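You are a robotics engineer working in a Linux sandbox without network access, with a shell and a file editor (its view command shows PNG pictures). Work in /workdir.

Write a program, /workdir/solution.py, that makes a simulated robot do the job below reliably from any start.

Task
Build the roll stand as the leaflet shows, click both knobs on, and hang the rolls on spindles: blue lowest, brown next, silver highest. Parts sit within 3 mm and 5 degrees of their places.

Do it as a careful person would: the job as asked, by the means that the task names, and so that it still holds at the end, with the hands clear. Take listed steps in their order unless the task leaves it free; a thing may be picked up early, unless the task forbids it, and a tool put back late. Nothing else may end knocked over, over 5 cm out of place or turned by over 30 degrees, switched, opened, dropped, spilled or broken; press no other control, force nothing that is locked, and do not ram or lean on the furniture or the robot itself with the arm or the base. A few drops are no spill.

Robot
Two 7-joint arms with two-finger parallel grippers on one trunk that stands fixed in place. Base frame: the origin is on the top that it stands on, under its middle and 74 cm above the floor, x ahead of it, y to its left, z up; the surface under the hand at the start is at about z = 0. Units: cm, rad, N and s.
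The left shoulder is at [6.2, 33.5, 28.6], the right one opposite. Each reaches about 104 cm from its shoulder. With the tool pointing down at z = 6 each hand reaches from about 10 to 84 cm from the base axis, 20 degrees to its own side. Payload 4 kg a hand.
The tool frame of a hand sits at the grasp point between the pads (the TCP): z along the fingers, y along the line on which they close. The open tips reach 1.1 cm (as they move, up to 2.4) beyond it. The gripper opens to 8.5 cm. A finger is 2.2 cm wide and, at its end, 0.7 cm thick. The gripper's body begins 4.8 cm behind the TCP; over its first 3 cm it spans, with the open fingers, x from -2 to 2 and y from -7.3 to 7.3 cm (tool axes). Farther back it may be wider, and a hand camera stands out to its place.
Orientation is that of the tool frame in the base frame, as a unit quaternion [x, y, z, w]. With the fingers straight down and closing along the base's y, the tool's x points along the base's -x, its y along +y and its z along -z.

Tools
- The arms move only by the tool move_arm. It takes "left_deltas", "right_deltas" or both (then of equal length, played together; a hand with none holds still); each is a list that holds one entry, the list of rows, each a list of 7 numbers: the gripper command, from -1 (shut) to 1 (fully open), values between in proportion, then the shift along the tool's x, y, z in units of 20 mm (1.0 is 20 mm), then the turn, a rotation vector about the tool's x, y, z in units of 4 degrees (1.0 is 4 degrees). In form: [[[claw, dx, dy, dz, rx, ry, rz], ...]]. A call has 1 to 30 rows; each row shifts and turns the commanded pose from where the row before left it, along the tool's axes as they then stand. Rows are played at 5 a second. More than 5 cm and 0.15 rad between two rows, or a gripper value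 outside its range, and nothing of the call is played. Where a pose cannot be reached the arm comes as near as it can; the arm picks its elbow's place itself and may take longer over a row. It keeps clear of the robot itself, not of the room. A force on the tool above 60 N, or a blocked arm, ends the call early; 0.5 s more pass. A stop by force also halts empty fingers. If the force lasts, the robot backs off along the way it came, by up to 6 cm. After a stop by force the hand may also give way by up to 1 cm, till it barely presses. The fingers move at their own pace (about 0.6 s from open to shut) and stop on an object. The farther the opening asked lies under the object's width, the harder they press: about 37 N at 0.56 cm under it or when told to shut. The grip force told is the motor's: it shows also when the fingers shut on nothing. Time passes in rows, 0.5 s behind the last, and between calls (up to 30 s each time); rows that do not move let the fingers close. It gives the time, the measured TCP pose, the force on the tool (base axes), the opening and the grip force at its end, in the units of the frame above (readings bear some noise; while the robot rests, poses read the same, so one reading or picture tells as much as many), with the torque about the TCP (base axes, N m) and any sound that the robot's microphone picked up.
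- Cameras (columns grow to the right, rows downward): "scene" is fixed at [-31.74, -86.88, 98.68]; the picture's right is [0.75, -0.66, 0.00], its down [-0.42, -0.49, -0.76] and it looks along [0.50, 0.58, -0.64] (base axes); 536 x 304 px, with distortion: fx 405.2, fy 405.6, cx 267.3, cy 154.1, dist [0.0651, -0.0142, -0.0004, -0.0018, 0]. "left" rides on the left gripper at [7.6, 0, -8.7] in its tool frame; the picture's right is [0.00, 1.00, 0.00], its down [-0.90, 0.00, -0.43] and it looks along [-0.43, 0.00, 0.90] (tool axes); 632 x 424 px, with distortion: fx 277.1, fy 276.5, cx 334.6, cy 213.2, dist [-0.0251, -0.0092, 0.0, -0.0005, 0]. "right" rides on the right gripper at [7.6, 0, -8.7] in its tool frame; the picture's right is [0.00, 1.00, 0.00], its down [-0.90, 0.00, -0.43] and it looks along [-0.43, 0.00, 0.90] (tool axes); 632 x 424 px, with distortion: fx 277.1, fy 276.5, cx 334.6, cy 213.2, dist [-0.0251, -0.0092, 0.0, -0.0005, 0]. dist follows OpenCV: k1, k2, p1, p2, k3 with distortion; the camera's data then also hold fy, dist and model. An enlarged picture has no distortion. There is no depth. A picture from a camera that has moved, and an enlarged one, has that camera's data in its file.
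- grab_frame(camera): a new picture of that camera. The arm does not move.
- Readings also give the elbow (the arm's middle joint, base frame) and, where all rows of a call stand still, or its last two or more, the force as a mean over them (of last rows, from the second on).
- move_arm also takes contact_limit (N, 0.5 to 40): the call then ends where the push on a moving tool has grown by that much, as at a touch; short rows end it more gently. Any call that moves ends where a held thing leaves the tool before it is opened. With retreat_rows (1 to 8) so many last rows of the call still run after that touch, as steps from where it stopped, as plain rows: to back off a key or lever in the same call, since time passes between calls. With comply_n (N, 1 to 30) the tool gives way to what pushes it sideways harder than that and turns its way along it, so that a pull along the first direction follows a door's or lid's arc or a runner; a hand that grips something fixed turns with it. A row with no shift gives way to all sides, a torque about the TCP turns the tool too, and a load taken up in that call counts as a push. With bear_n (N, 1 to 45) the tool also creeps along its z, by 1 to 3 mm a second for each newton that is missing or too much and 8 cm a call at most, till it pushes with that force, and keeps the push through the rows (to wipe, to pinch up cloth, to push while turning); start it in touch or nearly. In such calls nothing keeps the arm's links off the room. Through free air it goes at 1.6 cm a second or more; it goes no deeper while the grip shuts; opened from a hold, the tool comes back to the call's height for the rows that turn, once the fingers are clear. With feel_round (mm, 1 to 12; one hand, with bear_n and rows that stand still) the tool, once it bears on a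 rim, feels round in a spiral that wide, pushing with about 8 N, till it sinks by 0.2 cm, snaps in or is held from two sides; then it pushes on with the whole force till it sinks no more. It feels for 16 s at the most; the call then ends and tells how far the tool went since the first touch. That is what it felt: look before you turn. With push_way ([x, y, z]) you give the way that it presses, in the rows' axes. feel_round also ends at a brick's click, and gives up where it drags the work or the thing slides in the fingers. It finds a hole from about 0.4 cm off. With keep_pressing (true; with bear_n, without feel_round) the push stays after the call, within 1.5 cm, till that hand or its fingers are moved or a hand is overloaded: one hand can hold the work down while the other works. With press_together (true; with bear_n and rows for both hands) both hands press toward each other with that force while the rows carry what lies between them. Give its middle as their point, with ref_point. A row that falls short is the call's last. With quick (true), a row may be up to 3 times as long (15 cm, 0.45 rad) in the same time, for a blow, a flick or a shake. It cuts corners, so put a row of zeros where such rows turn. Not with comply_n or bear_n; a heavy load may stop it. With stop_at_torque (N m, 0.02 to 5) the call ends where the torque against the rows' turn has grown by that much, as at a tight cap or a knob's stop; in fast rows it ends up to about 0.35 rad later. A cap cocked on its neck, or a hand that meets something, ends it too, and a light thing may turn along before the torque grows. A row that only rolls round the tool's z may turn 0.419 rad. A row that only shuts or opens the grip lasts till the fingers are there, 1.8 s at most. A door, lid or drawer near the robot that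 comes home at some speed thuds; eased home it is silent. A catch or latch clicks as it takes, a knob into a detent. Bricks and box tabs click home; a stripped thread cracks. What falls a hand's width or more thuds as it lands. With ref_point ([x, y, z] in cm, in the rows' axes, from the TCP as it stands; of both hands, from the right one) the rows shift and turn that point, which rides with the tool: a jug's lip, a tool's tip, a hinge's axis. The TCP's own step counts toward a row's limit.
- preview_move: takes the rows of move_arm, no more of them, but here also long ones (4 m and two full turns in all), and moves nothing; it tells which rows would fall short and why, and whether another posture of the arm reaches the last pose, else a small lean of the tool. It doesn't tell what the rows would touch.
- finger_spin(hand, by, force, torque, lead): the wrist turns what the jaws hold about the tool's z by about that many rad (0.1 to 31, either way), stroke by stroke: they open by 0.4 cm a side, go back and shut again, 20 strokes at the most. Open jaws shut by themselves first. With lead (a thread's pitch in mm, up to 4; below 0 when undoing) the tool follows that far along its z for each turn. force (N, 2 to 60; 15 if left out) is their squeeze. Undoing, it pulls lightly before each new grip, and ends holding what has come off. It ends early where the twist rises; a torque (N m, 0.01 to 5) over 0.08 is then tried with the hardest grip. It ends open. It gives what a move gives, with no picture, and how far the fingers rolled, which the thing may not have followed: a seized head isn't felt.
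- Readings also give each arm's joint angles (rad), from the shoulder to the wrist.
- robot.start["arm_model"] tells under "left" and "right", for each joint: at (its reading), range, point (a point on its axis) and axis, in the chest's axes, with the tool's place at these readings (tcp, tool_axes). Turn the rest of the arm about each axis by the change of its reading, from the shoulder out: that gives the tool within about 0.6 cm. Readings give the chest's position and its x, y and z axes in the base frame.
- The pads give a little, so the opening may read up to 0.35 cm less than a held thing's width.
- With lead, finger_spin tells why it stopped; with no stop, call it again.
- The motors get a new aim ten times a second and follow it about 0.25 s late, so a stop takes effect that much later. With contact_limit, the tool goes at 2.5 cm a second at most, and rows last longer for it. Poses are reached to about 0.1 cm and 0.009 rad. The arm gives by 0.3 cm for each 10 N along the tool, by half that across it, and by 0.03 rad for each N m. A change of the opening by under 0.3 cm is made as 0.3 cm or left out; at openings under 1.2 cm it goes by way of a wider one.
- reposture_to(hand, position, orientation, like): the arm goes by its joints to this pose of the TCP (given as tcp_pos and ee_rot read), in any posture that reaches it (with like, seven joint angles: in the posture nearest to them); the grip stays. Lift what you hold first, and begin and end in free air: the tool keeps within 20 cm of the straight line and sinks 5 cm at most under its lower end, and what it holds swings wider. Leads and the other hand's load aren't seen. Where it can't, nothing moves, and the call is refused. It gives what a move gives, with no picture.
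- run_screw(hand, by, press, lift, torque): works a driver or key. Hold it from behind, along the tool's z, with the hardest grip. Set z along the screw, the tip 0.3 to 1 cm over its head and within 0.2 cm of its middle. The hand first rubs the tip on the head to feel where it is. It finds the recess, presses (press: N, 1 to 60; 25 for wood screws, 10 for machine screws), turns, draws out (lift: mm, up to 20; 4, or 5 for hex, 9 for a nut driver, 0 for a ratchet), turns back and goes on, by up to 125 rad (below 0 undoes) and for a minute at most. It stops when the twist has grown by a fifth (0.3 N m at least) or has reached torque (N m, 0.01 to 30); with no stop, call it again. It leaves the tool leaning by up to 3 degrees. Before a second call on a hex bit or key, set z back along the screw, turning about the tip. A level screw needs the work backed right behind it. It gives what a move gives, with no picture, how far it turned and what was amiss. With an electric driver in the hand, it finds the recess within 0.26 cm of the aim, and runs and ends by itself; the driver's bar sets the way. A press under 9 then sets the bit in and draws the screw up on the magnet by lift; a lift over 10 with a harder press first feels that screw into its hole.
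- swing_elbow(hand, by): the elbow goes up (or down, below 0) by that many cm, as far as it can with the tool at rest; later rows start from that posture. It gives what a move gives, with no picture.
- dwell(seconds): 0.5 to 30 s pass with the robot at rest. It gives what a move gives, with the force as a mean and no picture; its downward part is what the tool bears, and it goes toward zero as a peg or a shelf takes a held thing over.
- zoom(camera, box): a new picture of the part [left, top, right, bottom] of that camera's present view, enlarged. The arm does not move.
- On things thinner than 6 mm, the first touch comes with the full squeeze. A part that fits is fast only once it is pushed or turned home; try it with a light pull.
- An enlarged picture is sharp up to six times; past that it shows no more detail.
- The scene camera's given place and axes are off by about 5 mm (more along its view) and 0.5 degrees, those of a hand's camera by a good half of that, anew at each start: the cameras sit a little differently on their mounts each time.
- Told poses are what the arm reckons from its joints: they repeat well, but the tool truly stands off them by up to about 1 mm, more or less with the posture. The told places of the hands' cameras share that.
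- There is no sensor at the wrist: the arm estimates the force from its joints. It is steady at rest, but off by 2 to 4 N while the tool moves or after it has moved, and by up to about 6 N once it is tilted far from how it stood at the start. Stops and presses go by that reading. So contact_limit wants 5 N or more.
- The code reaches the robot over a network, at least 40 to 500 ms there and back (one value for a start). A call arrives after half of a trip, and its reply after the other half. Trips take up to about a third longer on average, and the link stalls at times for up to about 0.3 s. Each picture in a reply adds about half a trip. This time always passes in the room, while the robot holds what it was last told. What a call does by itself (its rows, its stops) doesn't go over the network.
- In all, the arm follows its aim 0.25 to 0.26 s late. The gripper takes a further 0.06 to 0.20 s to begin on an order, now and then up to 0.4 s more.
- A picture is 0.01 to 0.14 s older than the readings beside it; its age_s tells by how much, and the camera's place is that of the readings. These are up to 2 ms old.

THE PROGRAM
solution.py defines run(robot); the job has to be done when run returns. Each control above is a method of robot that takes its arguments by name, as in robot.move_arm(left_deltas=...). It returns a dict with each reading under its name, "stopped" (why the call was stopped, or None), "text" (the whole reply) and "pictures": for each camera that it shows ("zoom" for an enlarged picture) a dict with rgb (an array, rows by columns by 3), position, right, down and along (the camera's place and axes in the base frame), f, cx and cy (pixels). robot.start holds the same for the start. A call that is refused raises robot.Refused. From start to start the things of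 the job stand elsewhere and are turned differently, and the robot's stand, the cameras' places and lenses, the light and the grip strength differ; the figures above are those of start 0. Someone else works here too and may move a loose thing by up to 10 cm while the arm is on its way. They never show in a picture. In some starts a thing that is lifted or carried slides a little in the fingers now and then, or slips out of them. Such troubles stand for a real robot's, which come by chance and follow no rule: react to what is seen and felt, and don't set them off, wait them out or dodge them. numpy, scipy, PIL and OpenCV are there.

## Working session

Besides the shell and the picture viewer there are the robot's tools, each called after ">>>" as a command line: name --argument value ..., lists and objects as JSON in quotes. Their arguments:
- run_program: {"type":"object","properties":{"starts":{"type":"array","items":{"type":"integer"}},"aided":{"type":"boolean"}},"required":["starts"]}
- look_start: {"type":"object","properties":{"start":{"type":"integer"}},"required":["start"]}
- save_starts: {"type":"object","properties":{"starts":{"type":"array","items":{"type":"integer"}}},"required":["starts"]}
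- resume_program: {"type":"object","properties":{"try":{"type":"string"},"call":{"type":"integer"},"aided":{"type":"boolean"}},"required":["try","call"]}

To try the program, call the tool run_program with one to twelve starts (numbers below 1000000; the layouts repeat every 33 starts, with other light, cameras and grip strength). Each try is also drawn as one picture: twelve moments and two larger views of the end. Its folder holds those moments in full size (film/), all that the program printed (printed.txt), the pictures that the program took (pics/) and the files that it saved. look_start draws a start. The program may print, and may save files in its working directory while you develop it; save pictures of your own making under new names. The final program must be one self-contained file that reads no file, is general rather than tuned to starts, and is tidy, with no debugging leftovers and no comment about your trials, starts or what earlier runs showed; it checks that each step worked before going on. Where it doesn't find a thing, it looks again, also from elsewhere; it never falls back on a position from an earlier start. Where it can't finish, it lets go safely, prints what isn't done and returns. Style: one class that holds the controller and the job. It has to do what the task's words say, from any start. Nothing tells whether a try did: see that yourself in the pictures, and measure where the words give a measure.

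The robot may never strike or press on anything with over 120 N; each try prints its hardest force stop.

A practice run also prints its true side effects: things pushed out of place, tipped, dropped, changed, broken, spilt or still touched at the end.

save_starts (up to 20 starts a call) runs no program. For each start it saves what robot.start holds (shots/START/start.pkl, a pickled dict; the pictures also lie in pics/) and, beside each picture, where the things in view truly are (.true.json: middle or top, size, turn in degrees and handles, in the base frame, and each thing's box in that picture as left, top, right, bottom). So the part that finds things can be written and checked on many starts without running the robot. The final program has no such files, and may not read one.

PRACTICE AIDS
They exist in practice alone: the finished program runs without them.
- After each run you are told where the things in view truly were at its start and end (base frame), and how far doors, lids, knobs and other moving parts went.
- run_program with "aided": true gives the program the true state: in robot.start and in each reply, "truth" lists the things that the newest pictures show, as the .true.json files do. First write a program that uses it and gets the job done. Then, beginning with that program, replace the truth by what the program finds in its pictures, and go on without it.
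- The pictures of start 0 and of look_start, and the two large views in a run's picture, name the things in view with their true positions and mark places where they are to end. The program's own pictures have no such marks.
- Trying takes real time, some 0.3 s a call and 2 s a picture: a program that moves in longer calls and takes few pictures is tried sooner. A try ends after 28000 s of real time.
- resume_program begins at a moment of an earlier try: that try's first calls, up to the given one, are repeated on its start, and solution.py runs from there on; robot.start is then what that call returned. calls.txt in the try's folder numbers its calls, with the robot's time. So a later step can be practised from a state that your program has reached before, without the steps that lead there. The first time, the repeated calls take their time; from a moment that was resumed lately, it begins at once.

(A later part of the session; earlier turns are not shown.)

```bash
cd /workdir; cat dev/p2_arm.py
```

```text
class RollStand:
    """The robot's controller and the job."""

    def __init__(self, robot):
        self.robot = robot
        self.arms = {hand: self.arm_model(hand) for hand in HANDS}
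        self.joints, self.tool, self.width = {}, {}, {}
        self.read(robot.start)
        self.asked = {hand: OPEN for hand in HANDS}
        self.holds = {hand: [] for hand in HANDS}
        pictures = robot.start["pictures"]
        self.camera = {hand: inverse(self.tool[hand]) @ frame(*[pictures[hand][key] for key in ("right", "down", "position")])
                       for hand in HANDS}
        self.mount = {hand: np.eye(4) for hand in HANDS}
        self.white = {}
        self.refused = {hand: [] for hand in HANDS}
        self.heard = ""
        self.parts = {}
        self.fixtures = [self.new_part("mast foot", np.eye(4))]
        self.limits = [(Z, 19.0), (-X, -62.0), (-Y, -max(50.0, self.tool["left"][1, 3] + 9))]
        self.steps = [(kind, place) for kind, places in PLACES.items() for place in places]
        self.stand_checked = False

    @staticmethod
    def new_part(kind, pose, name=None):
        return Record(name=name or kind, kind=kind, shape=SHAPES[kind], pose=pose, hold=None, grip=None, taken=None,
                      home=None, place=None, lost=False, strayed=False)

    # ------------------------------------------------------------ the arms' model

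    def arm_model(self, hand):
        """Joint axes and tool pose with all joints at zero, where the arm points straight up."""
        told = self.robot.start["arm_model"][hand]
        chest = shift(*self.robot.start["chest position"])
        chest[:3, :3] = np.transpose(self.robot.start["chest axes"])
        points, axes = [], []
        for point, axis, at in zip(told["point"], unit(told["axis"]), told["at"]):
            points.append(moved(chest, np.array(point)))
            axes.append(chest[:3, :3] @ axis)
            chest = chest @ shift(*point) @ turn(axis, -np.degrees(at)) @ inverse(shift(*point))
        points, axes = np.array(points), np.array(axes)
        skew = np.zeros((7, 4, 4))
        skew[:, :3, :3] = np.cross(np.eye(3), axes[:, None])
        skew[:, :3, 3] = np.cross(points, axes)
        tool = chest @ frame(*told["tool_axes"][:2], told["tcp"])
        low, high = np.transpose(told["range"])
        return Record(points=np.c_[points, np.ones(7)], axes=axes, skew=skew, square=skew @ skew, tool=tool,
                      low=np.maximum(low + 0.06, [-9, -9, -9, 0.3, -9, -9, -9]), high=high - [.06, .06, .06, .03, .06, .04, .06])

    def forward(self, hand, joints):
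        """The tool's pose, and a point on each joint's axis and its direction."""
        arm = self.arms[hand]
        links = np.eye(4) + np.sin(joints)[:, None, None] * arm.skew + (1 - np.cos(joints))[:, None, None] * arm.square
        for k in range(1, 7):
            links[k] = links[k - 1] @ links[k]
        return (links[6] @ arm.tool, np.einsum("kij,kj->ki", links[:, :3], arm.points),
                np.einsum("kij,kj->ki", links[:, :3, :3], arm.axes))

    def follow(self, hand, joints, poses):
        """The postures that the arm takes along these poses, or None where a joint runs out."""
        arm, postures = self.arms[hand], []
        low, high = np.minimum(arm.low, joints), np.maximum(arm.high, joints)
        for pose in poses:
            joints = self.settle(hand, joints, pose)
            if joints is None or np.any(joints < low - 0.01) or np.any(joints > high + 0.01):
                return None
            postures.append(joints)
        return postures

    def settle(self, hand, joints, pose):
        """The posture at this pose that the least joint motion leads to."""
        for _ in range(8):
            tool, points, axes = self.forward(hand, joints)
            error = np.r_[(pose[:3, 3] - tool[:3, 3]) / 100, cv2.Rodrigues(pose[:3, :3] @ tool[:3, :3].T)[0][:, 0]]
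            if norm(error) < 5e-4:
                return joints
            jacobian = np.vstack([np.cross(axes, tool[:3, 3] - points).T / 100, axes.T])
            joints = joints + jacobian.T @ np.linalg.solve(jacobian @ jacobian.T + 1e-5 * np.eye(6), error)
        return None

    def postures(self, hand, pose):
        """Elbow-up postures at this pose, the easiest first."""
        arm = self.arms[hand]
        shoulder = np.r_[arm.points[0, :2], arm.points[1, 2]]
        upper, fore, last = np.diff([arm.points[1, 2], arm.points[3, 2], arm.points[5, 2], arm.tool[2, 3]])
        span = pose[:3, 3] - last * pose[:3, 2] - shoulder
        reach, along = norm(span), unit(span)
        if not 24 < reach < upper + fore - 0.7:
            return []
        foot = (upper ** 2 - fore ** 2 + reach ** 2) / (2 * reach)
        signs = np.sign(arm.axes.sum(1))

        def splits(rotation):
            first, second = np.arctan2(rotation[1, 2], rotation[0, 2]), np.arccos(np.clip(rotation[2, 2], -1, 1))
            third = np.arctan2(rotation[2, 1], -rotation[2, 0])
            return [(first, second, third), (first + np.pi, -second, third + np.pi)]

        found = []
        for swivel in (1, 15, -15, 35, -35, 55, -55):
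            aside = turn(along, swivel)[:3, :3] @ unit(Z - along * along[2])
            to_elbow = foot * along + np.sqrt(upper ** 2 - foot ** 2) * aside
            hinge = unit(np.cross(to_elbow, span))
            first = np.column_stack([np.cross(hinge, unit(to_elbow)), hinge, unit(to_elbow)])
            bend = angle(to_elbow, span - to_elbow)
            rest = (first @ turn(Y, bend)[:3, :3]).T @ pose[:3, :3] @ arm.tool[:3, :3].T
            for a, b in itertools.product(splits(first), splits(rest)):
                joints = (signs * np.r_[a, np.radians(bend), b] + np.pi) % (2 * np.pi) - np.pi
                if np.all(joints > arm.low - 0.05) and np.all(joints < arm.high + 0.05):
                    strain = abs(swivel) / 40 + 0.3 * np.sum(joints[[0, 2, 4]] ** 2) + 0.5 * norm(joints - self.joints[hand])
                    found.append((strain, joints))
        settled = [self.settle(hand, joints, pose) for _, joints in sorted(found, key=lambda item: item[0])[:7]]
        return [q for q in settled if q is not None and np.all(q > arm.low) and np.all(q < arm.high)]

    # ------------------------------------------------------------ room around the arms

    def arm_balls(self, hand, joints):
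        """The upper arm and the forearm as rows of x, y, z and radius."""
        points = self.forward(hand, joints)[1]
        centres = np.vstack([np.linspace(points[1], points[3], 9)[2:], np.linspace(points[3], points[5], 8)[1:]])
        return np.c_[centres, np.r_[np.full(6, 5.5), 7.0, np.full(6, 5.0), 6.0]]

    def trunk_balls(self):
        """The arms' columns and shoulders, and the mast."""
        balls = [(-0.27 * z, 0, 8 + z, 3.0) for z in range(0, 100, 4)]
        for arm in self.arms.values():
            x, y = arm.points[0, :2]
            balls += [(x, y, z, 4.8) for z in np.arange(0, 23, 2.0)] + [(x, y, 25.5, 5.8), (x, y, 29, 6.3)]
        return np.array(balls)

    def load_points(self, hand):
        """What this hand carries, as points in the tool's axes."""
        loads = [moved(part.grip, part.shape.points[::3]) for part in self.holds[hand]]
        return np.vstack(loads) if loads else np.zeros((0, 3))

    def coarse_balls(self, hand, joints):
        """An arm in this posture with its hand and its load, in a coarse form."""
        balls = hand_balls(round(self.width[hand], 1))
        fine = balls[:, 3] < 1
        load = self.load_points(hand)[::6]
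        balls = np.vstack([balls[~fine], balls[fine][::7] + [0, 0, 0, 0.6], np.c_[load, np.ones(len(load))]])
        return np.vstack([self.arm_balls(hand, joints), carried(self.forward(hand, joints)[0], balls)])

    def obstacles(self, hand, without=(), alone=False):
        """All that this hand has to keep clear of; alone leaves out the other arm."""
        things = [part for part in list(self.parts.values()) + self.fixtures
                  if part.grip is None and not part.lost and not any(part is left_out for left_out in without)]
        other = [] if alone else [self.coarse_balls(OTHER[hand], self.joints[OTHER[hand]]) + [0, 0, 0, 1.0]]
        return Record(things=things, balls=np.vstack([self.trunk_balls()] + other))

    def room(self, balls, obstacles):
        """The least distance between these balls and the obstacles."""
        centres, radii = balls[:, :3], balls[:, 3]
        least = min(np.min(centres @ normal - offset - radii) for normal, offset in self.limits)
        low, high = centres.min(0) - 12, centres.max(0) + 12
        for thing in obstacles.things:
            near = norm(centres - moved(thing.pose, thing.shape.middle)) - radii < thing.shape.radius + 4
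            if near.any():
                least = min(least, np.min(distance(thing.shape, moved(inverse(thing.pose), centres[near])) - radii[near]))
        others = obstacles.balls[np.all((obstacles.balls[:, :3] > low) & (obstacles.balls[:, :3] < high), axis=1)]
        return min(least, apart(balls, others))

    def hand_room(self, poses, opening, obstacles, load=None, enough=-np.inf):
        """The least room for the hand and its load over these poses; it gives up below enough."""
        balls = hand_balls(round(opening, 1))
        if load is not None and len(load):
            balls = np.vstack([balls, np.c_[load, np.zeros(len(load))]])
        least = np.inf
        for pose in poses:
            least = min(least, self.room(carried(pose, balls), obstacles))
            if least < enough:
                break
        return least

    def arm_room(self, hand, postures, obstacles):
        """The least room for the arm's links, and between the hand and its own upper arm."""
        least = np.inf
        for joints in postures:
            balls, tool = self.arm_balls(hand, joints), self.forward(hand, joints)[0]
            fist = moved(tool, np.array([[0, 0, 0], [0, 0, -6], [3, 0, -10], [0, 0, -14]]))
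            least = min(least, self.room(balls[1:], obstacles), np.min(norm(fist[:, None] - balls[:5, :3])) - 12)
        return least

    def passable(self, hand, joints, stops, obstacles):
        """Whether the arm, in this posture at the first stop, can go on through all the others."""
        rest = self.follow(hand, joints, line(stops, 3.0))
        return rest is not None and self.arm_room(hand, [joints] + rest[::-2], obstacles) > 1.0

    def posture_for(self, hand, stops, obstacles):
        return next((joints for joints in self.postures(hand, stops[0]) if self.passable(hand, joints, stops, obstacles)), None)

    # ------------------------------------------------------------ moving

    def read(self, reply):
        for hand in HANDS:
            self.joints[hand] = np.array(reply[hand + "_joint angles"])
            self.tool[hand] = shift(*reply[hand + "_tcp_pos"])
            self.tool[hand][:3, :3] = Rotation.from_quat(reply[hand + "_ee_rot"]).as_matrix()
            self.width[hand] = float(np.clip(reply[hand + "_grip_width"], 0, OPEN))
        self.reply = reply

    def carry_on(self, reply):
        """Takes in a reply, and moves what the hands hold along with them."""
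        self.read(reply)
        self.heard += str(reply.get("heard", ""))
        for hand in HANDS:
            for part in self.holds[hand]:
                part.pose = self.tool[hand] @ part.grip
        for hand, load in self.holds.items():
            if load and (self.width[hand] < load[0].hold.width - 0.6 or reply[hand + "_grasp_force"] < 1.0):
                for part in self.unload(hand):
                    part.lost = True
                raise Trouble(f"the {load[0].name} slipped out of the {hand} hand")
        return reply["stopped"]

    def unload(self, hand):
        load, self.holds[hand] = self.holds[hand], []
        for part in load:
            part.grip = None
        return load

    def rows(self, hand, poses):
        grip = 2 * self.asked[hand] / OPEN - 1
        steps = [gap(a, b) for a, b in zip([self.tool[hand]] + poses, poses)]
        return [[grip] + [float(v) for v in step / [2, 2, 2, 4, 4, 4]] for step in steps]

    def play(self, hand, poses, **options):
        """Moves the tool through the poses; gives why it was stopped, if it was."""
        for first in range(0, len(poses), 30):
            rows = self.rows(hand, poses[first:first + 30])
            stopped = self.carry_on(self.robot.move_arm(**{hand + "_deltas": [rows]}, **options))
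            if stopped:
                return stopped
        return None

    def move(self, hand, *stops, step=3.0):
        """A move in free air along straight lines."""
        stopped = self.play(hand, line([self.tool[hand], *stops], step))
        if stopped or norm(gap(self.tool[hand], stops[-1])[:3]) > 1.0:
            raise Trouble(f"the {hand} hand did not get there ({stopped})")

    def home_in(self, hand, pose):
        """A move, and then small ones until the tool stands right at the pose."""
        for _ in range(3):
            off = gap(self.tool[hand], pose)
            if norm(off[:3]) < 0.09 and norm(off[3:]) < 0.3:
                break
            self.move(hand, pose, step=2.0)

    def fingers(self, hand, opening):
        self.asked[hand] = float(np.clip(opening, 0, OPEN))
        self.play(hand, [self.tool[hand]])

    def sweep_is_clear(self, hand, a, b, obstacles, margin):
        """Whether the arm can swing by its joints from posture a to posture b; a loose spindle has to stay about level."""
        if any(np.abs(swing - [a, b]).max() < 0.25 for swing in self.refused[hand]):
            return False
        count = int(np.abs(b - a).max() / 0.07) + 2
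        postures = np.linspace(a, b, count)
        poses = [self.forward(hand, joints)[0] for joints in postures]
        places = np.array([pose[:3, 3] for pose in poses])
        if np.max(norm(places - np.linspace(places[0], places[-1], count))) > 14 or places[:, 2].min() < places[[0, -1], 2].min() - 3:
            return False
        if any(abs((pose @ spindle.grip)[2, 0]) > 0.25 for pose in poses[1:] for spindle in self.holds[hand][1:]):
            return False
        opening, load = self.width[hand], self.load_points(hand)
        need = min(margin, self.hand_room([poses[0], poses[-1]], opening, obstacles, load) - 0.3)
        middle_first = sorted(range(1, count - 1), key=lambda k: (k % 4 > 0, abs(k - count / 2)))
        if self.hand_room([poses[k] for k in middle_first], opening, obstacles, load, need) < need:
            return False
        return self.arm_room(hand, postures[::3], obstacles) > min(1.0, self.arm_room(hand, [a, b], obstacles) - 0.3)

    def route(self, hand, goal, margin, strays=0):
        """Postures that lead from the present one to the goal by clear swings, or None; strays are random ones to try too."""
        obstacles, start = self.obstacles(hand), self.joints[hand]
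        if self.sweep_is_clear(hand, start, goal, obstacles, margin):
            return [goal]
        nodes = [start, goal]
        for end in (start, goal):
            pose = self.forward(hand, end)[0]
            outward = unit((pose[:3, 3] - self.arms[hand].points[0, :3]) * [1, 1, 0])
            inward = (36, 0, 30) - pose[:3, 3]
            for way in (8 * Z, 16 * Z, 26 * Z, -10 * pose[:3, 2], 12 * Z + 10 * outward, 22 * Z + 14 * outward, 10 * unit(inward), 0.7 * inward):
                postures = self.follow(hand, end, line([pose, shift(*way) @ pose]))
                nodes += postures[-1:] if postures else []
        for between in np.linspace(start, goal, 5)[1:-1]:
            pose = self.forward(hand, between)[0]
            for place in (np.r_[pose[:2, 3], 30.0], np.r_[pose[:2, 3], 40.0], np.r_[36.0, 0.5 * pose[1, 3], 36.0]):
                postures = self.follow(hand, between, line([pose, shift(*(place - pose[:3, 3])) @ pose]))
                nodes += postures[-1:] if postures else []
        scatter = np.random.default_rng(0).normal(size=(strays, 7)) * [0.4, 0.25, 0.2, 0.35, 0.3, 0.4, 0.3]
        scatter = np.clip(np.linspace(start, goal, strays) + scatter, self.arms[hand].low, self.arms[hand].high)
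        nodes += [q for q in scatter if 20 < self.forward(hand, q)[0][2, 3] < 60 and self.arm_room(hand, [q], obstacles) > 2]
        opening, load = self.width[hand], self.load_points(hand)
        nodes[2:] = [q for q in nodes[2:] if self.hand_room([self.forward(hand, q)[0]], opening, obstacles, load) > margin]

        def length(i, j):
            return norm((nodes[i] - nodes[j]) * [1, 2, 1, 2, 0.5, 1, 0.3])

        queue, reached = [(0.0, 0.0, [0])], set()
        while queue:
            _, cost, path = heapq.heappop(queue)
            last = path[-1]
            if last in reached or (last and not self.sweep_is_clear(hand, nodes[path[-2]], nodes[last], obstacles, margin)):
                continue
            if last == 1:
                return [nodes[k] for k in path[1:]]
            reached.add(last)
            for k in set(range(len(nodes))) - reached:
                total = cost + length(last, k) + 0.5
                heapq.heappush(queue, (total + length(k, 1), total, path + [k]))
        return None

    def curve(self, hand, a, b):
        """Tool poses, a row apart, along which the joints turn evenly from posture a to posture b."""
        shares = np.linspace(0, 1, 25)
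        poses = [self.forward(hand, a + share * (b - a))[0] for share in shares]
        ways = np.array([gap(*pair) for pair in zip(poses, poses[1:])])
        rows = np.r_[0, np.cumsum(np.maximum(norm(ways[:, :3]) / 3.6, norm(ways[:, 3:]) / 7) + 1e-6)]
        marks = np.r_[np.linspace(0.4, rows[-1] - 0.4, int(rows[-1]) + 2) if rows[-1] > 1 else [], rows[-1]]
        return [self.forward(hand, a + share * (b - a))[0] for share in np.interp(marks, rows, shares)]

    def reposture(self, hand, joints, halves=2):
        """Swings the arm by its joints, if it is refused then half the way at a time; tells whether it did."""
        start, pose = self.joints[hand], self.forward(hand, joints)[0]
        if np.abs(start - joints).max() < 0.1:
            return True
        try:
            stopped = self.carry_on(self.robot.reposture_to(hand=hand, position=pose[:3, 3].tolist(), like=joints.tolist(),
                                                            orientation=Rotation.from_matrix(pose[:3, :3]).as_quat().tolist()))
        except self.robot.Refused:
            print("  refused", halves, start, joints)  # DEV
            return halves > 0 and all(self.reposture(hand, to, halves - 1) for to in ((start + joints) / 2, joints))
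        if stopped:
            raise Trouble(f"the {hand} arm was stopped on its way ({stopped})")
        return True

    def go_along(self, hand, nodes, stops, alone):
        """Takes the arm through these postures, by rows where they keep it clear; tells whether it got to the end."""
        obstacles = self.obstacles(hand)
        for a, b in zip([self.joints[hand]] + nodes, nodes):
            poses = self.curve(hand, a, b)
            postures = self.follow(hand, self.joints[hand], poses)
            if postures is None or self.arm_room(hand, postures[::2], obstacles) < min(1.0, self.arm_room(hand, [a, b], obstacles) - 0.3):
                if not (self.reposture(hand, a) and self.reposture(hand, b)):
                    self.refused[hand].append(np.array([self.joints[hand], b]))
                    return False
            elif stopped := self.play(hand, poses):
                raise Trouble(f"the {hand} arm was stopped on its way ({stopped})")
        elbows = [self.forward(hand, joints)[1][3] for joints in (self.joints[hand], nodes[-1])]
        if norm(elbows[0] - elbows[1]) > 14 or not self.passable(hand, self.joints[hand], [self.tool[hand], *stops], self.obstacles(hand, alone=alone)):
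            if not self.reposture(hand, nodes[-1]):
                self.refused[hand].append(np.array([self.joints[hand], nodes[-1]]))
                return False
        return True

    def travel(self, hand, goal, stops=(), alone=False):
        """Takes the arm to a posture, or one as good for going on through the stops, round whatever is in the way."""
        for _ in range(4):
            nodes = self.route(hand, goal, 3.0) or self.route(hand, goal, 1.2) or self.route(hand, goal, 1.2, 200)
            if nodes is None:
                break
            if self.go_along(hand, nodes, stops, alone):
                return
        raise Trouble(f"no clear way for the {hand} arm")

    def hanging(self, hand):
        """The tool pointing down, or with a roll as much aslant as keeps that level."""
        grips = [part.grip for part in self.holds[hand] if part.kind in SEATS]
        return DOWN @ turn(Y, sum(np.degrees(np.arctan(grip[2, 0] / grip[0, 0])) for grip in grips))

    def make_way(self, hand, postures):
        """Takes the other arm aside, if it is low or near where this arm is going to be."""
        other, now = OTHER[hand], self.joints[OTHER[hand]]
        postures = list(np.linspace(self.joints[hand], postures[0], 4)[1:-1]) + list(postures)
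        needed = np.vstack([self.coarse_balls(hand, joints) for joints in postures])
        present = apart(needed, self.coarse_balls(other, now)) if self.tool[other][2, 3] > 20 else -np.inf
        if present > 9:
            return
        wall, obstacles, choices = -self.limits[2][1], self.obstacles(other), []
        sides = (wall - 17, wall - 26, wall - 36) if other == "left" else (-24, -32, -44, -56, -66)
        spots = [(x, y, 30) for x in (34, 22, 44) for y in sides if y > wall - 104 or not self.holds[other]]
        for spot, yaw in itertools.product(spots, (heading(-self.tool[other][:3, 0]), -90, 180, 90)):
            pose = shift(*spot) @ turn(Z, yaw) @ self.hanging(other)
            if self.hand_room([pose], self.width[other], obstacles, self.load_points(other)) > 3:
                for joints in self.postures(other, pose)[:2]:
                    free = apart(needed, self.coarse_balls(other, joints))
                    if free > present + 2 and self.arm_room(other, [joints], obstacles) > 2:
                        choices.append((2 * np.abs(joints - now).max() + 6 * max(abs(joints[6]) - 2.5, 0) - min(free, 14), joints))
        self.travel_to_one(other, choices)

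    def travel_to_one(self, hand, choices, before=None):
        """Takes the arm to the cheapest of these postures to which there is a way; tells whether it did."""
        choices = [joints for _, joints in sorted(choices, key=lambda choice: choice[0])]
        for joints, strays in [(joints, 0) for joints in choices[:5]] + [(joints, 200) for joints in choices[:1]]:
            if before:
                before(hand, [joints])
            if self.route(hand, joints, 1.2, strays):
                self.travel(hand, joints)
                return True
        return False

    def visit(self, hand, poses, alone=True):
        """Takes the hand to an early or easy one of these poses, and tells whether it did; if alone, the other arm makes way."""
        obstacles, choices = self.obstacles(hand, alone=alone), []
        for rank, pose in enumerate(poses):
            if len(choices) < 4 and self.hand_room([pose], self.width[hand], obstacles, self.load_points(hand)) > 1.5:
                joints = self.posture_for(hand, [pose], obstacles)
                if joints is not None:
                    choices.append((0.3 * rank + np.abs(joints - self.joints[hand]).max() + 3 * max(abs(joints[6]) - 2.5, 0), joints))
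        return self.travel_to_one(hand, choices, self.make_way if alone else None)

    def go(self, hand, stops, without=()):
        """Takes the hand to the first of the stops, in a posture that is good for the others."""
        posture = self.posture_for(hand, stops, self.obstacles(hand, without, alone=True))
        if posture is None:
            raise Trouble(f"the {hand} arm cannot reach there")
        self.make_way(hand, [posture] + self.follow(hand, posture, line(stops, 3.0))[::-4])
        self.travel(hand, posture, stops[1:])
```

```bash
cd /workdir; sed -n 278,385p dev/p1_shapes.py
```

```text
def tray_shape(cradles, height, reach):
    posts = [solid([oblong(reach, 0.5, at=(x, y))], (1, height)) for x in cradles for y in (-7.7, 7.7)]
    return shape([solid([oblong(15, 15)], (0, 1))] + posts, "grey", step=1.0)


# The stand's axes: x along the spindles, y from the low front to the high back, z up from the bench.
SLOT_X, BASE_TOP = 11.3, 2.0
RAIL_Y, RAIL_FLOOR, RAIL_NOTCH = -9.2, 2.3, 1.2
STUD_Y, POST_TOP, STUD_TOP = 9.3, 12.6, 14.7
SEATS = {"silver": (5.5, 7.8), "brown": (0.0, 5.8), "blue": (-5.5, 3.8)}
CORE, SPINDLE_RADIUS, NECK_RADIUS, SPINDLE_END, ROLL_END = 1.3, 0.8, 0.4, 14.5, 9.97
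SAG = CORE - SPINDLE_RADIUS
KNOB_HEIGHT = KNOB_WIDTH = 2.1
KNOB_LEVELS = KNOB_HEIGHT / 2 + np.array([0, 1, BASE_TOP, BASE_TOP + POST_TOP + 1])

PANEL_OUTLINE = ([(-10.5, 0), (-6, 0), (-6, -0.8), (-5.8, -1), (5.8, -1), (6, -0.8), (6, 0), (10.5, 0),
                  (10.5, POST_TOP), (8.3, POST_TOP), (8.3, 9.8)]
                 + notch(*SEATS["silver"], 0.55, 2.0, (0.35, 0.7)) + [(3.7, 9.8), (1.8, 7.8)]
                 + notch(*SEATS["brown"], 0.55, 2.0, (0.35, 0.7)) + [(-1.8, 7.8), (-3.7, 5.8)]
                 + notch(*SEATS["blue"], 0.55, 2.0, (0.35, 0.7)) + [(-7.3, 5.8), (-8.0, 3.5)]
                 + notch(RAIL_Y, RAIL_FLOOR, 0.59, 1.2, (0.12, 0.3)) + [(-10.5, 3.5)])
STUD = solid([[(0, 0), (0, 0.4), (2.0, 0.4), (2.1, 0.3), (2.1, 0)]], place=frame(Y, -X, (STUD_Y, POST_TOP, 0)))
SLOTS = [oblong(0.65, 6.05, at=(x, 0)) for x in (-SLOT_X, SLOT_X)]
SHAPES = {
    "base": shape([solid([oblong(13.5, 11, 1.0)] + SLOTS, (0, BASE_TOP))] + [solid([slot], (0, 0.9)) for slot in SLOTS],
                  "wood", step=0.5),
    "panel": shape([solid([PANEL_OUTLINE], (-0.6, 0.6)), STUD], "wood", step=0.3, width=1.2),
    "rail": shape([solid([mirrored([(10.5, -1.5), (10.65, -1.2), (10.65, -0.3), (11.95, -0.3), (11.95, -1.2),
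                                    (12.1, -1.5), (13.3, -1.5), (13.3, 1.5)])], (-0.5, 0.5))], "dark", step=0.3, width=1.0),
    "tie": shape([solid([oblong(13.3, 1.4, 0.55)] + [circle(0.5, (x, 0)) for x in (-SLOT_X, SLOT_X)],
                        (-0.5, 0.5))], "dark", step=0.3, width=2.8),
    "knob": shape([solid([[(-1.05, 0.6), (-1.05, 0.92), (0.6, 1.04), (1.05, 0.68), (1.05, 0), (0.35, 0), (0.35, 0.45),
                           (-0.9, 0.45), (-1.05, 0.6)]])], "red", step=0.15, width=KNOB_WIDTH),
    "spindle": shape([solid([mirrored([(10.1, 0.8), (10.45, NECK_RADIUS), (12.15, NECK_RADIUS), (12.5, 0.8), (14.25, 0.8),
                                       (SPINDLE_END, 0.55), (SPINDLE_END, 0)])])], "white", step=0.3, width=1.6),
    "silver": roll_shape(1.77, 3.5, "silver"),
    "brown": roll_shape(2.2, 4.3, "brown"),
    "blue": roll_shape(2.07, 4.1, "blue"),
    "left tray": tray_shape((-11, -4, 3.3), 3.5, 2.5),
    "right tray": tray_shape((-7.3, -2.5, 2.3, 7.6), 2.4, 1.7),
    "mast foot": shape([solid([oblong(9.5, 3, at=(-1.5, 0))], (0, 11)), solid([circle(5.5, (0, 0))], (0, 8))], step=3.0),
}
UPRIGHT, ON_END, DOWN = frame(X, Z), frame(Z, Y), frame(-X, Y)
CAMERA, CAMERA_PITCH = np.array([7.65, 0, -8.66]), 25.4

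# How each kind of part rests at first, and the leeway of that guess.
FLAT, RACKED, LOOSE = (0.7, 0.7, 0.1, 0.2, 0.2, 2.5), (0.8, 0.8, 0.1, 0.7, 0.3, 2.5), (0.8, 0.8, 0.9, 0.1, 4.0, 2.5)
STILL, IN_HAND = (0.5, 0.5, 0.03, 0.1, 0.1, 1.5), (0.4, 0.1, 0.3, 0.3, 2.0, 0.3)
TUMBLED, IN_ROLL = (1.0, 1.0, 1.0, 6.0, 6.0, 4.0), (0.8, 0.2, 0.2, 0.1, 1.0, 0.7)
RELEASE, GENTLE, RACK_PITCH = 0.6, 10.0, 4.7
SURE = {"base": 0.25, "left tray": 0.1, "right tray": 0.1, "panel": 0.3, "rail": 0.38, "tie": 0.4, "spindle": 0.28,
        "silver": 0.25, "brown": 0.4, "blue": 0.4, "knob": 0.25}
RESTS = {"base": [(np.eye(4), FLAT)], "left tray": [(np.eye(4), FLAT)], "right tray": [(np.eye(4), FLAT)],
         "panel": [(shift(z=2) @ UPRIGHT, (1.2, 1.2, 0.1, 1.0, 0.3, 3.0))], "rail": [(shift(z=2.5) @ UPRIGHT, RACKED)],
         "tie": [(shift(z=2.3), RACKED)], "spindle": [(shift(z=2.6), RACKED)],
         "silver": [(shift(z=2.4), LOOSE)], "brown": [(shift(z=3.4), LOOSE)], "blue": [(shift(z=3.3), LOOSE)],
         "knob": [(shift(z=1.5) @ ON_END, (0.5, 0.5, 0.5, 1, 1, 0.1))]}
FALLEN = {kind: [(shift(z=height + 0.8) @ turn(X, flip), (0.8, 0.8, 0.8, 4.0, 4.0, 2.5)) for flip in (0, 180)[:1 + (kind == "panel")]]
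          for kind, height in dict(panel=0.6, rail=0.5, tie=0.5, spindle=0.8, silver=1.75, brown=2.15, blue=2.05, knob=1.0).items()}
STANCES = [ON_END, ON_END @ turn(Z, 180)] + [turn(Z, yaw) for yaw in range(0, 360, 30)]

# Where the parts belong, in the stand's axes, and the offsets from there by which they come in.
PLACES = {"panel": [shift(x, 0, BASE_TOP) @ frame(Y, Z) for x in (-SLOT_X, SLOT_X)],
          "rail": [shift(0, RAIL_Y, BASE_TOP + RAIL_FLOOR - RAIL_NOTCH + 1.5) @ UPRIGHT],
          "tie": [shift(0, STUD_Y, BASE_TOP + POST_TOP + 0.5)],
          "knob": [shift(x, STUD_Y, BASE_TOP + POST_TOP + 1 + KNOB_HEIGHT / 2) @ ON_END for x in (-SLOT_X, SLOT_X)],
          **{roll: [shift(0, y, BASE_TOP + floor + NECK_RADIUS - SAG)] for roll, (y, floor) in SEATS.items()}}
ENTRIES = {"panel": [(0, 0, 4.0), (0, 0, 1.6)], "rail": [(0, 0, 6.0), (0, 0, 3.0)], "tie": [(0, 0, 5.0), (0, 0, 2.6)],
           "knob": [(0, 0, 4.5), (0, 0, 1.8)], **dict.fromkeys(SEATS, [(0, -2, 16.0), (0, -1, 6.0), (0, 0, 3.3)])}

# A spindle's way into a roll, as offsets from there: first alongside it, where both cameras see both, then through.
ASIDE, ALONGSIDE, BEFORE, BEGUN = (-26.0, 6.2, 0), (-4.5, 6.2, 0), (-26.0, 0, 0), (-23.0, 0, 0)

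# Where the hands may meet, with y towards the side of the one that holds the part, and the cost.
MEETING_SPOTS = [(x, y, z, abs(x - 34) / 30 + abs(y - 14) / 30 + (z - 25) / 8) for x in (34, 42, 28) for y in (16, 6, 26, -4) for z in (25, 31)]

# How far a load may have slid in the fingers: along the tool's x and z, and about its y.
SLIDES = [shift(x, 0, z) @ turn(Y, pitch) for x, z in ((0, 0), (0, 0.8), (0, 1.6), (-1, 0.3), (1, 0.3)) for pitch in (0, 8, -8, 16, -16, 26, -26)]

BENCH = np.array(list(itertools.product(np.arange(-2, 70, 1.5), np.arange(-75, 75, 1.5), [0.0])))

# Where a stud may be, from where it was seen.
NEARBY = np.array(list(itertools.product(np.linspace(-0.6, 0.6, 41), repeat=2)))


def in_roll(roll):
    """Guesses at a spindle that lies in this roll."""
    return [(shift(z=-SAG) @ roll.pose @ shift(along), IN_ROLL) for along in np.linspace(-15, 15, 21)]


def viewpoint(target, reach, yaw, lean=0.0):
    """The tool pose whose camera looks at the target from so far, leaning so much from straight down."""
    camera = shift(*target) @ turn(Z, yaw) @ turn(Y, -lean) @ DOWN @ shift(z=-reach)
    return camera @ turn(Y, CAMERA_PITCH) @ shift(*-CAMERA)


def tip_depth(opening):
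    """How far the finger tips reach beyond the TCP at this opening."""
    return np.sqrt(5.72 ** 2 - (3.71 - (OPEN - opening) / 2) ** 2) - 3.25


@lru_cache(maxsize=None)
def finger_pieces(opening):
    """Convex pieces of one finger: half width along x, and outline in the tool's y and z."""
    pad, tip = opening / 2, tip_depth(opening)
    knuckle = [np.interp(opening, (0, 3, 5.5, OPEN), v) for v in ((5.7, 6.1, 6.3, 6.35), (-6.7, -7.3, -8.05, -9.0))]
    return [(1.1, [(pad, tip), (pad + 0.7, tip), (pad + 0.7, tip - 3.8), (pad, tip - 3.8)]),
```

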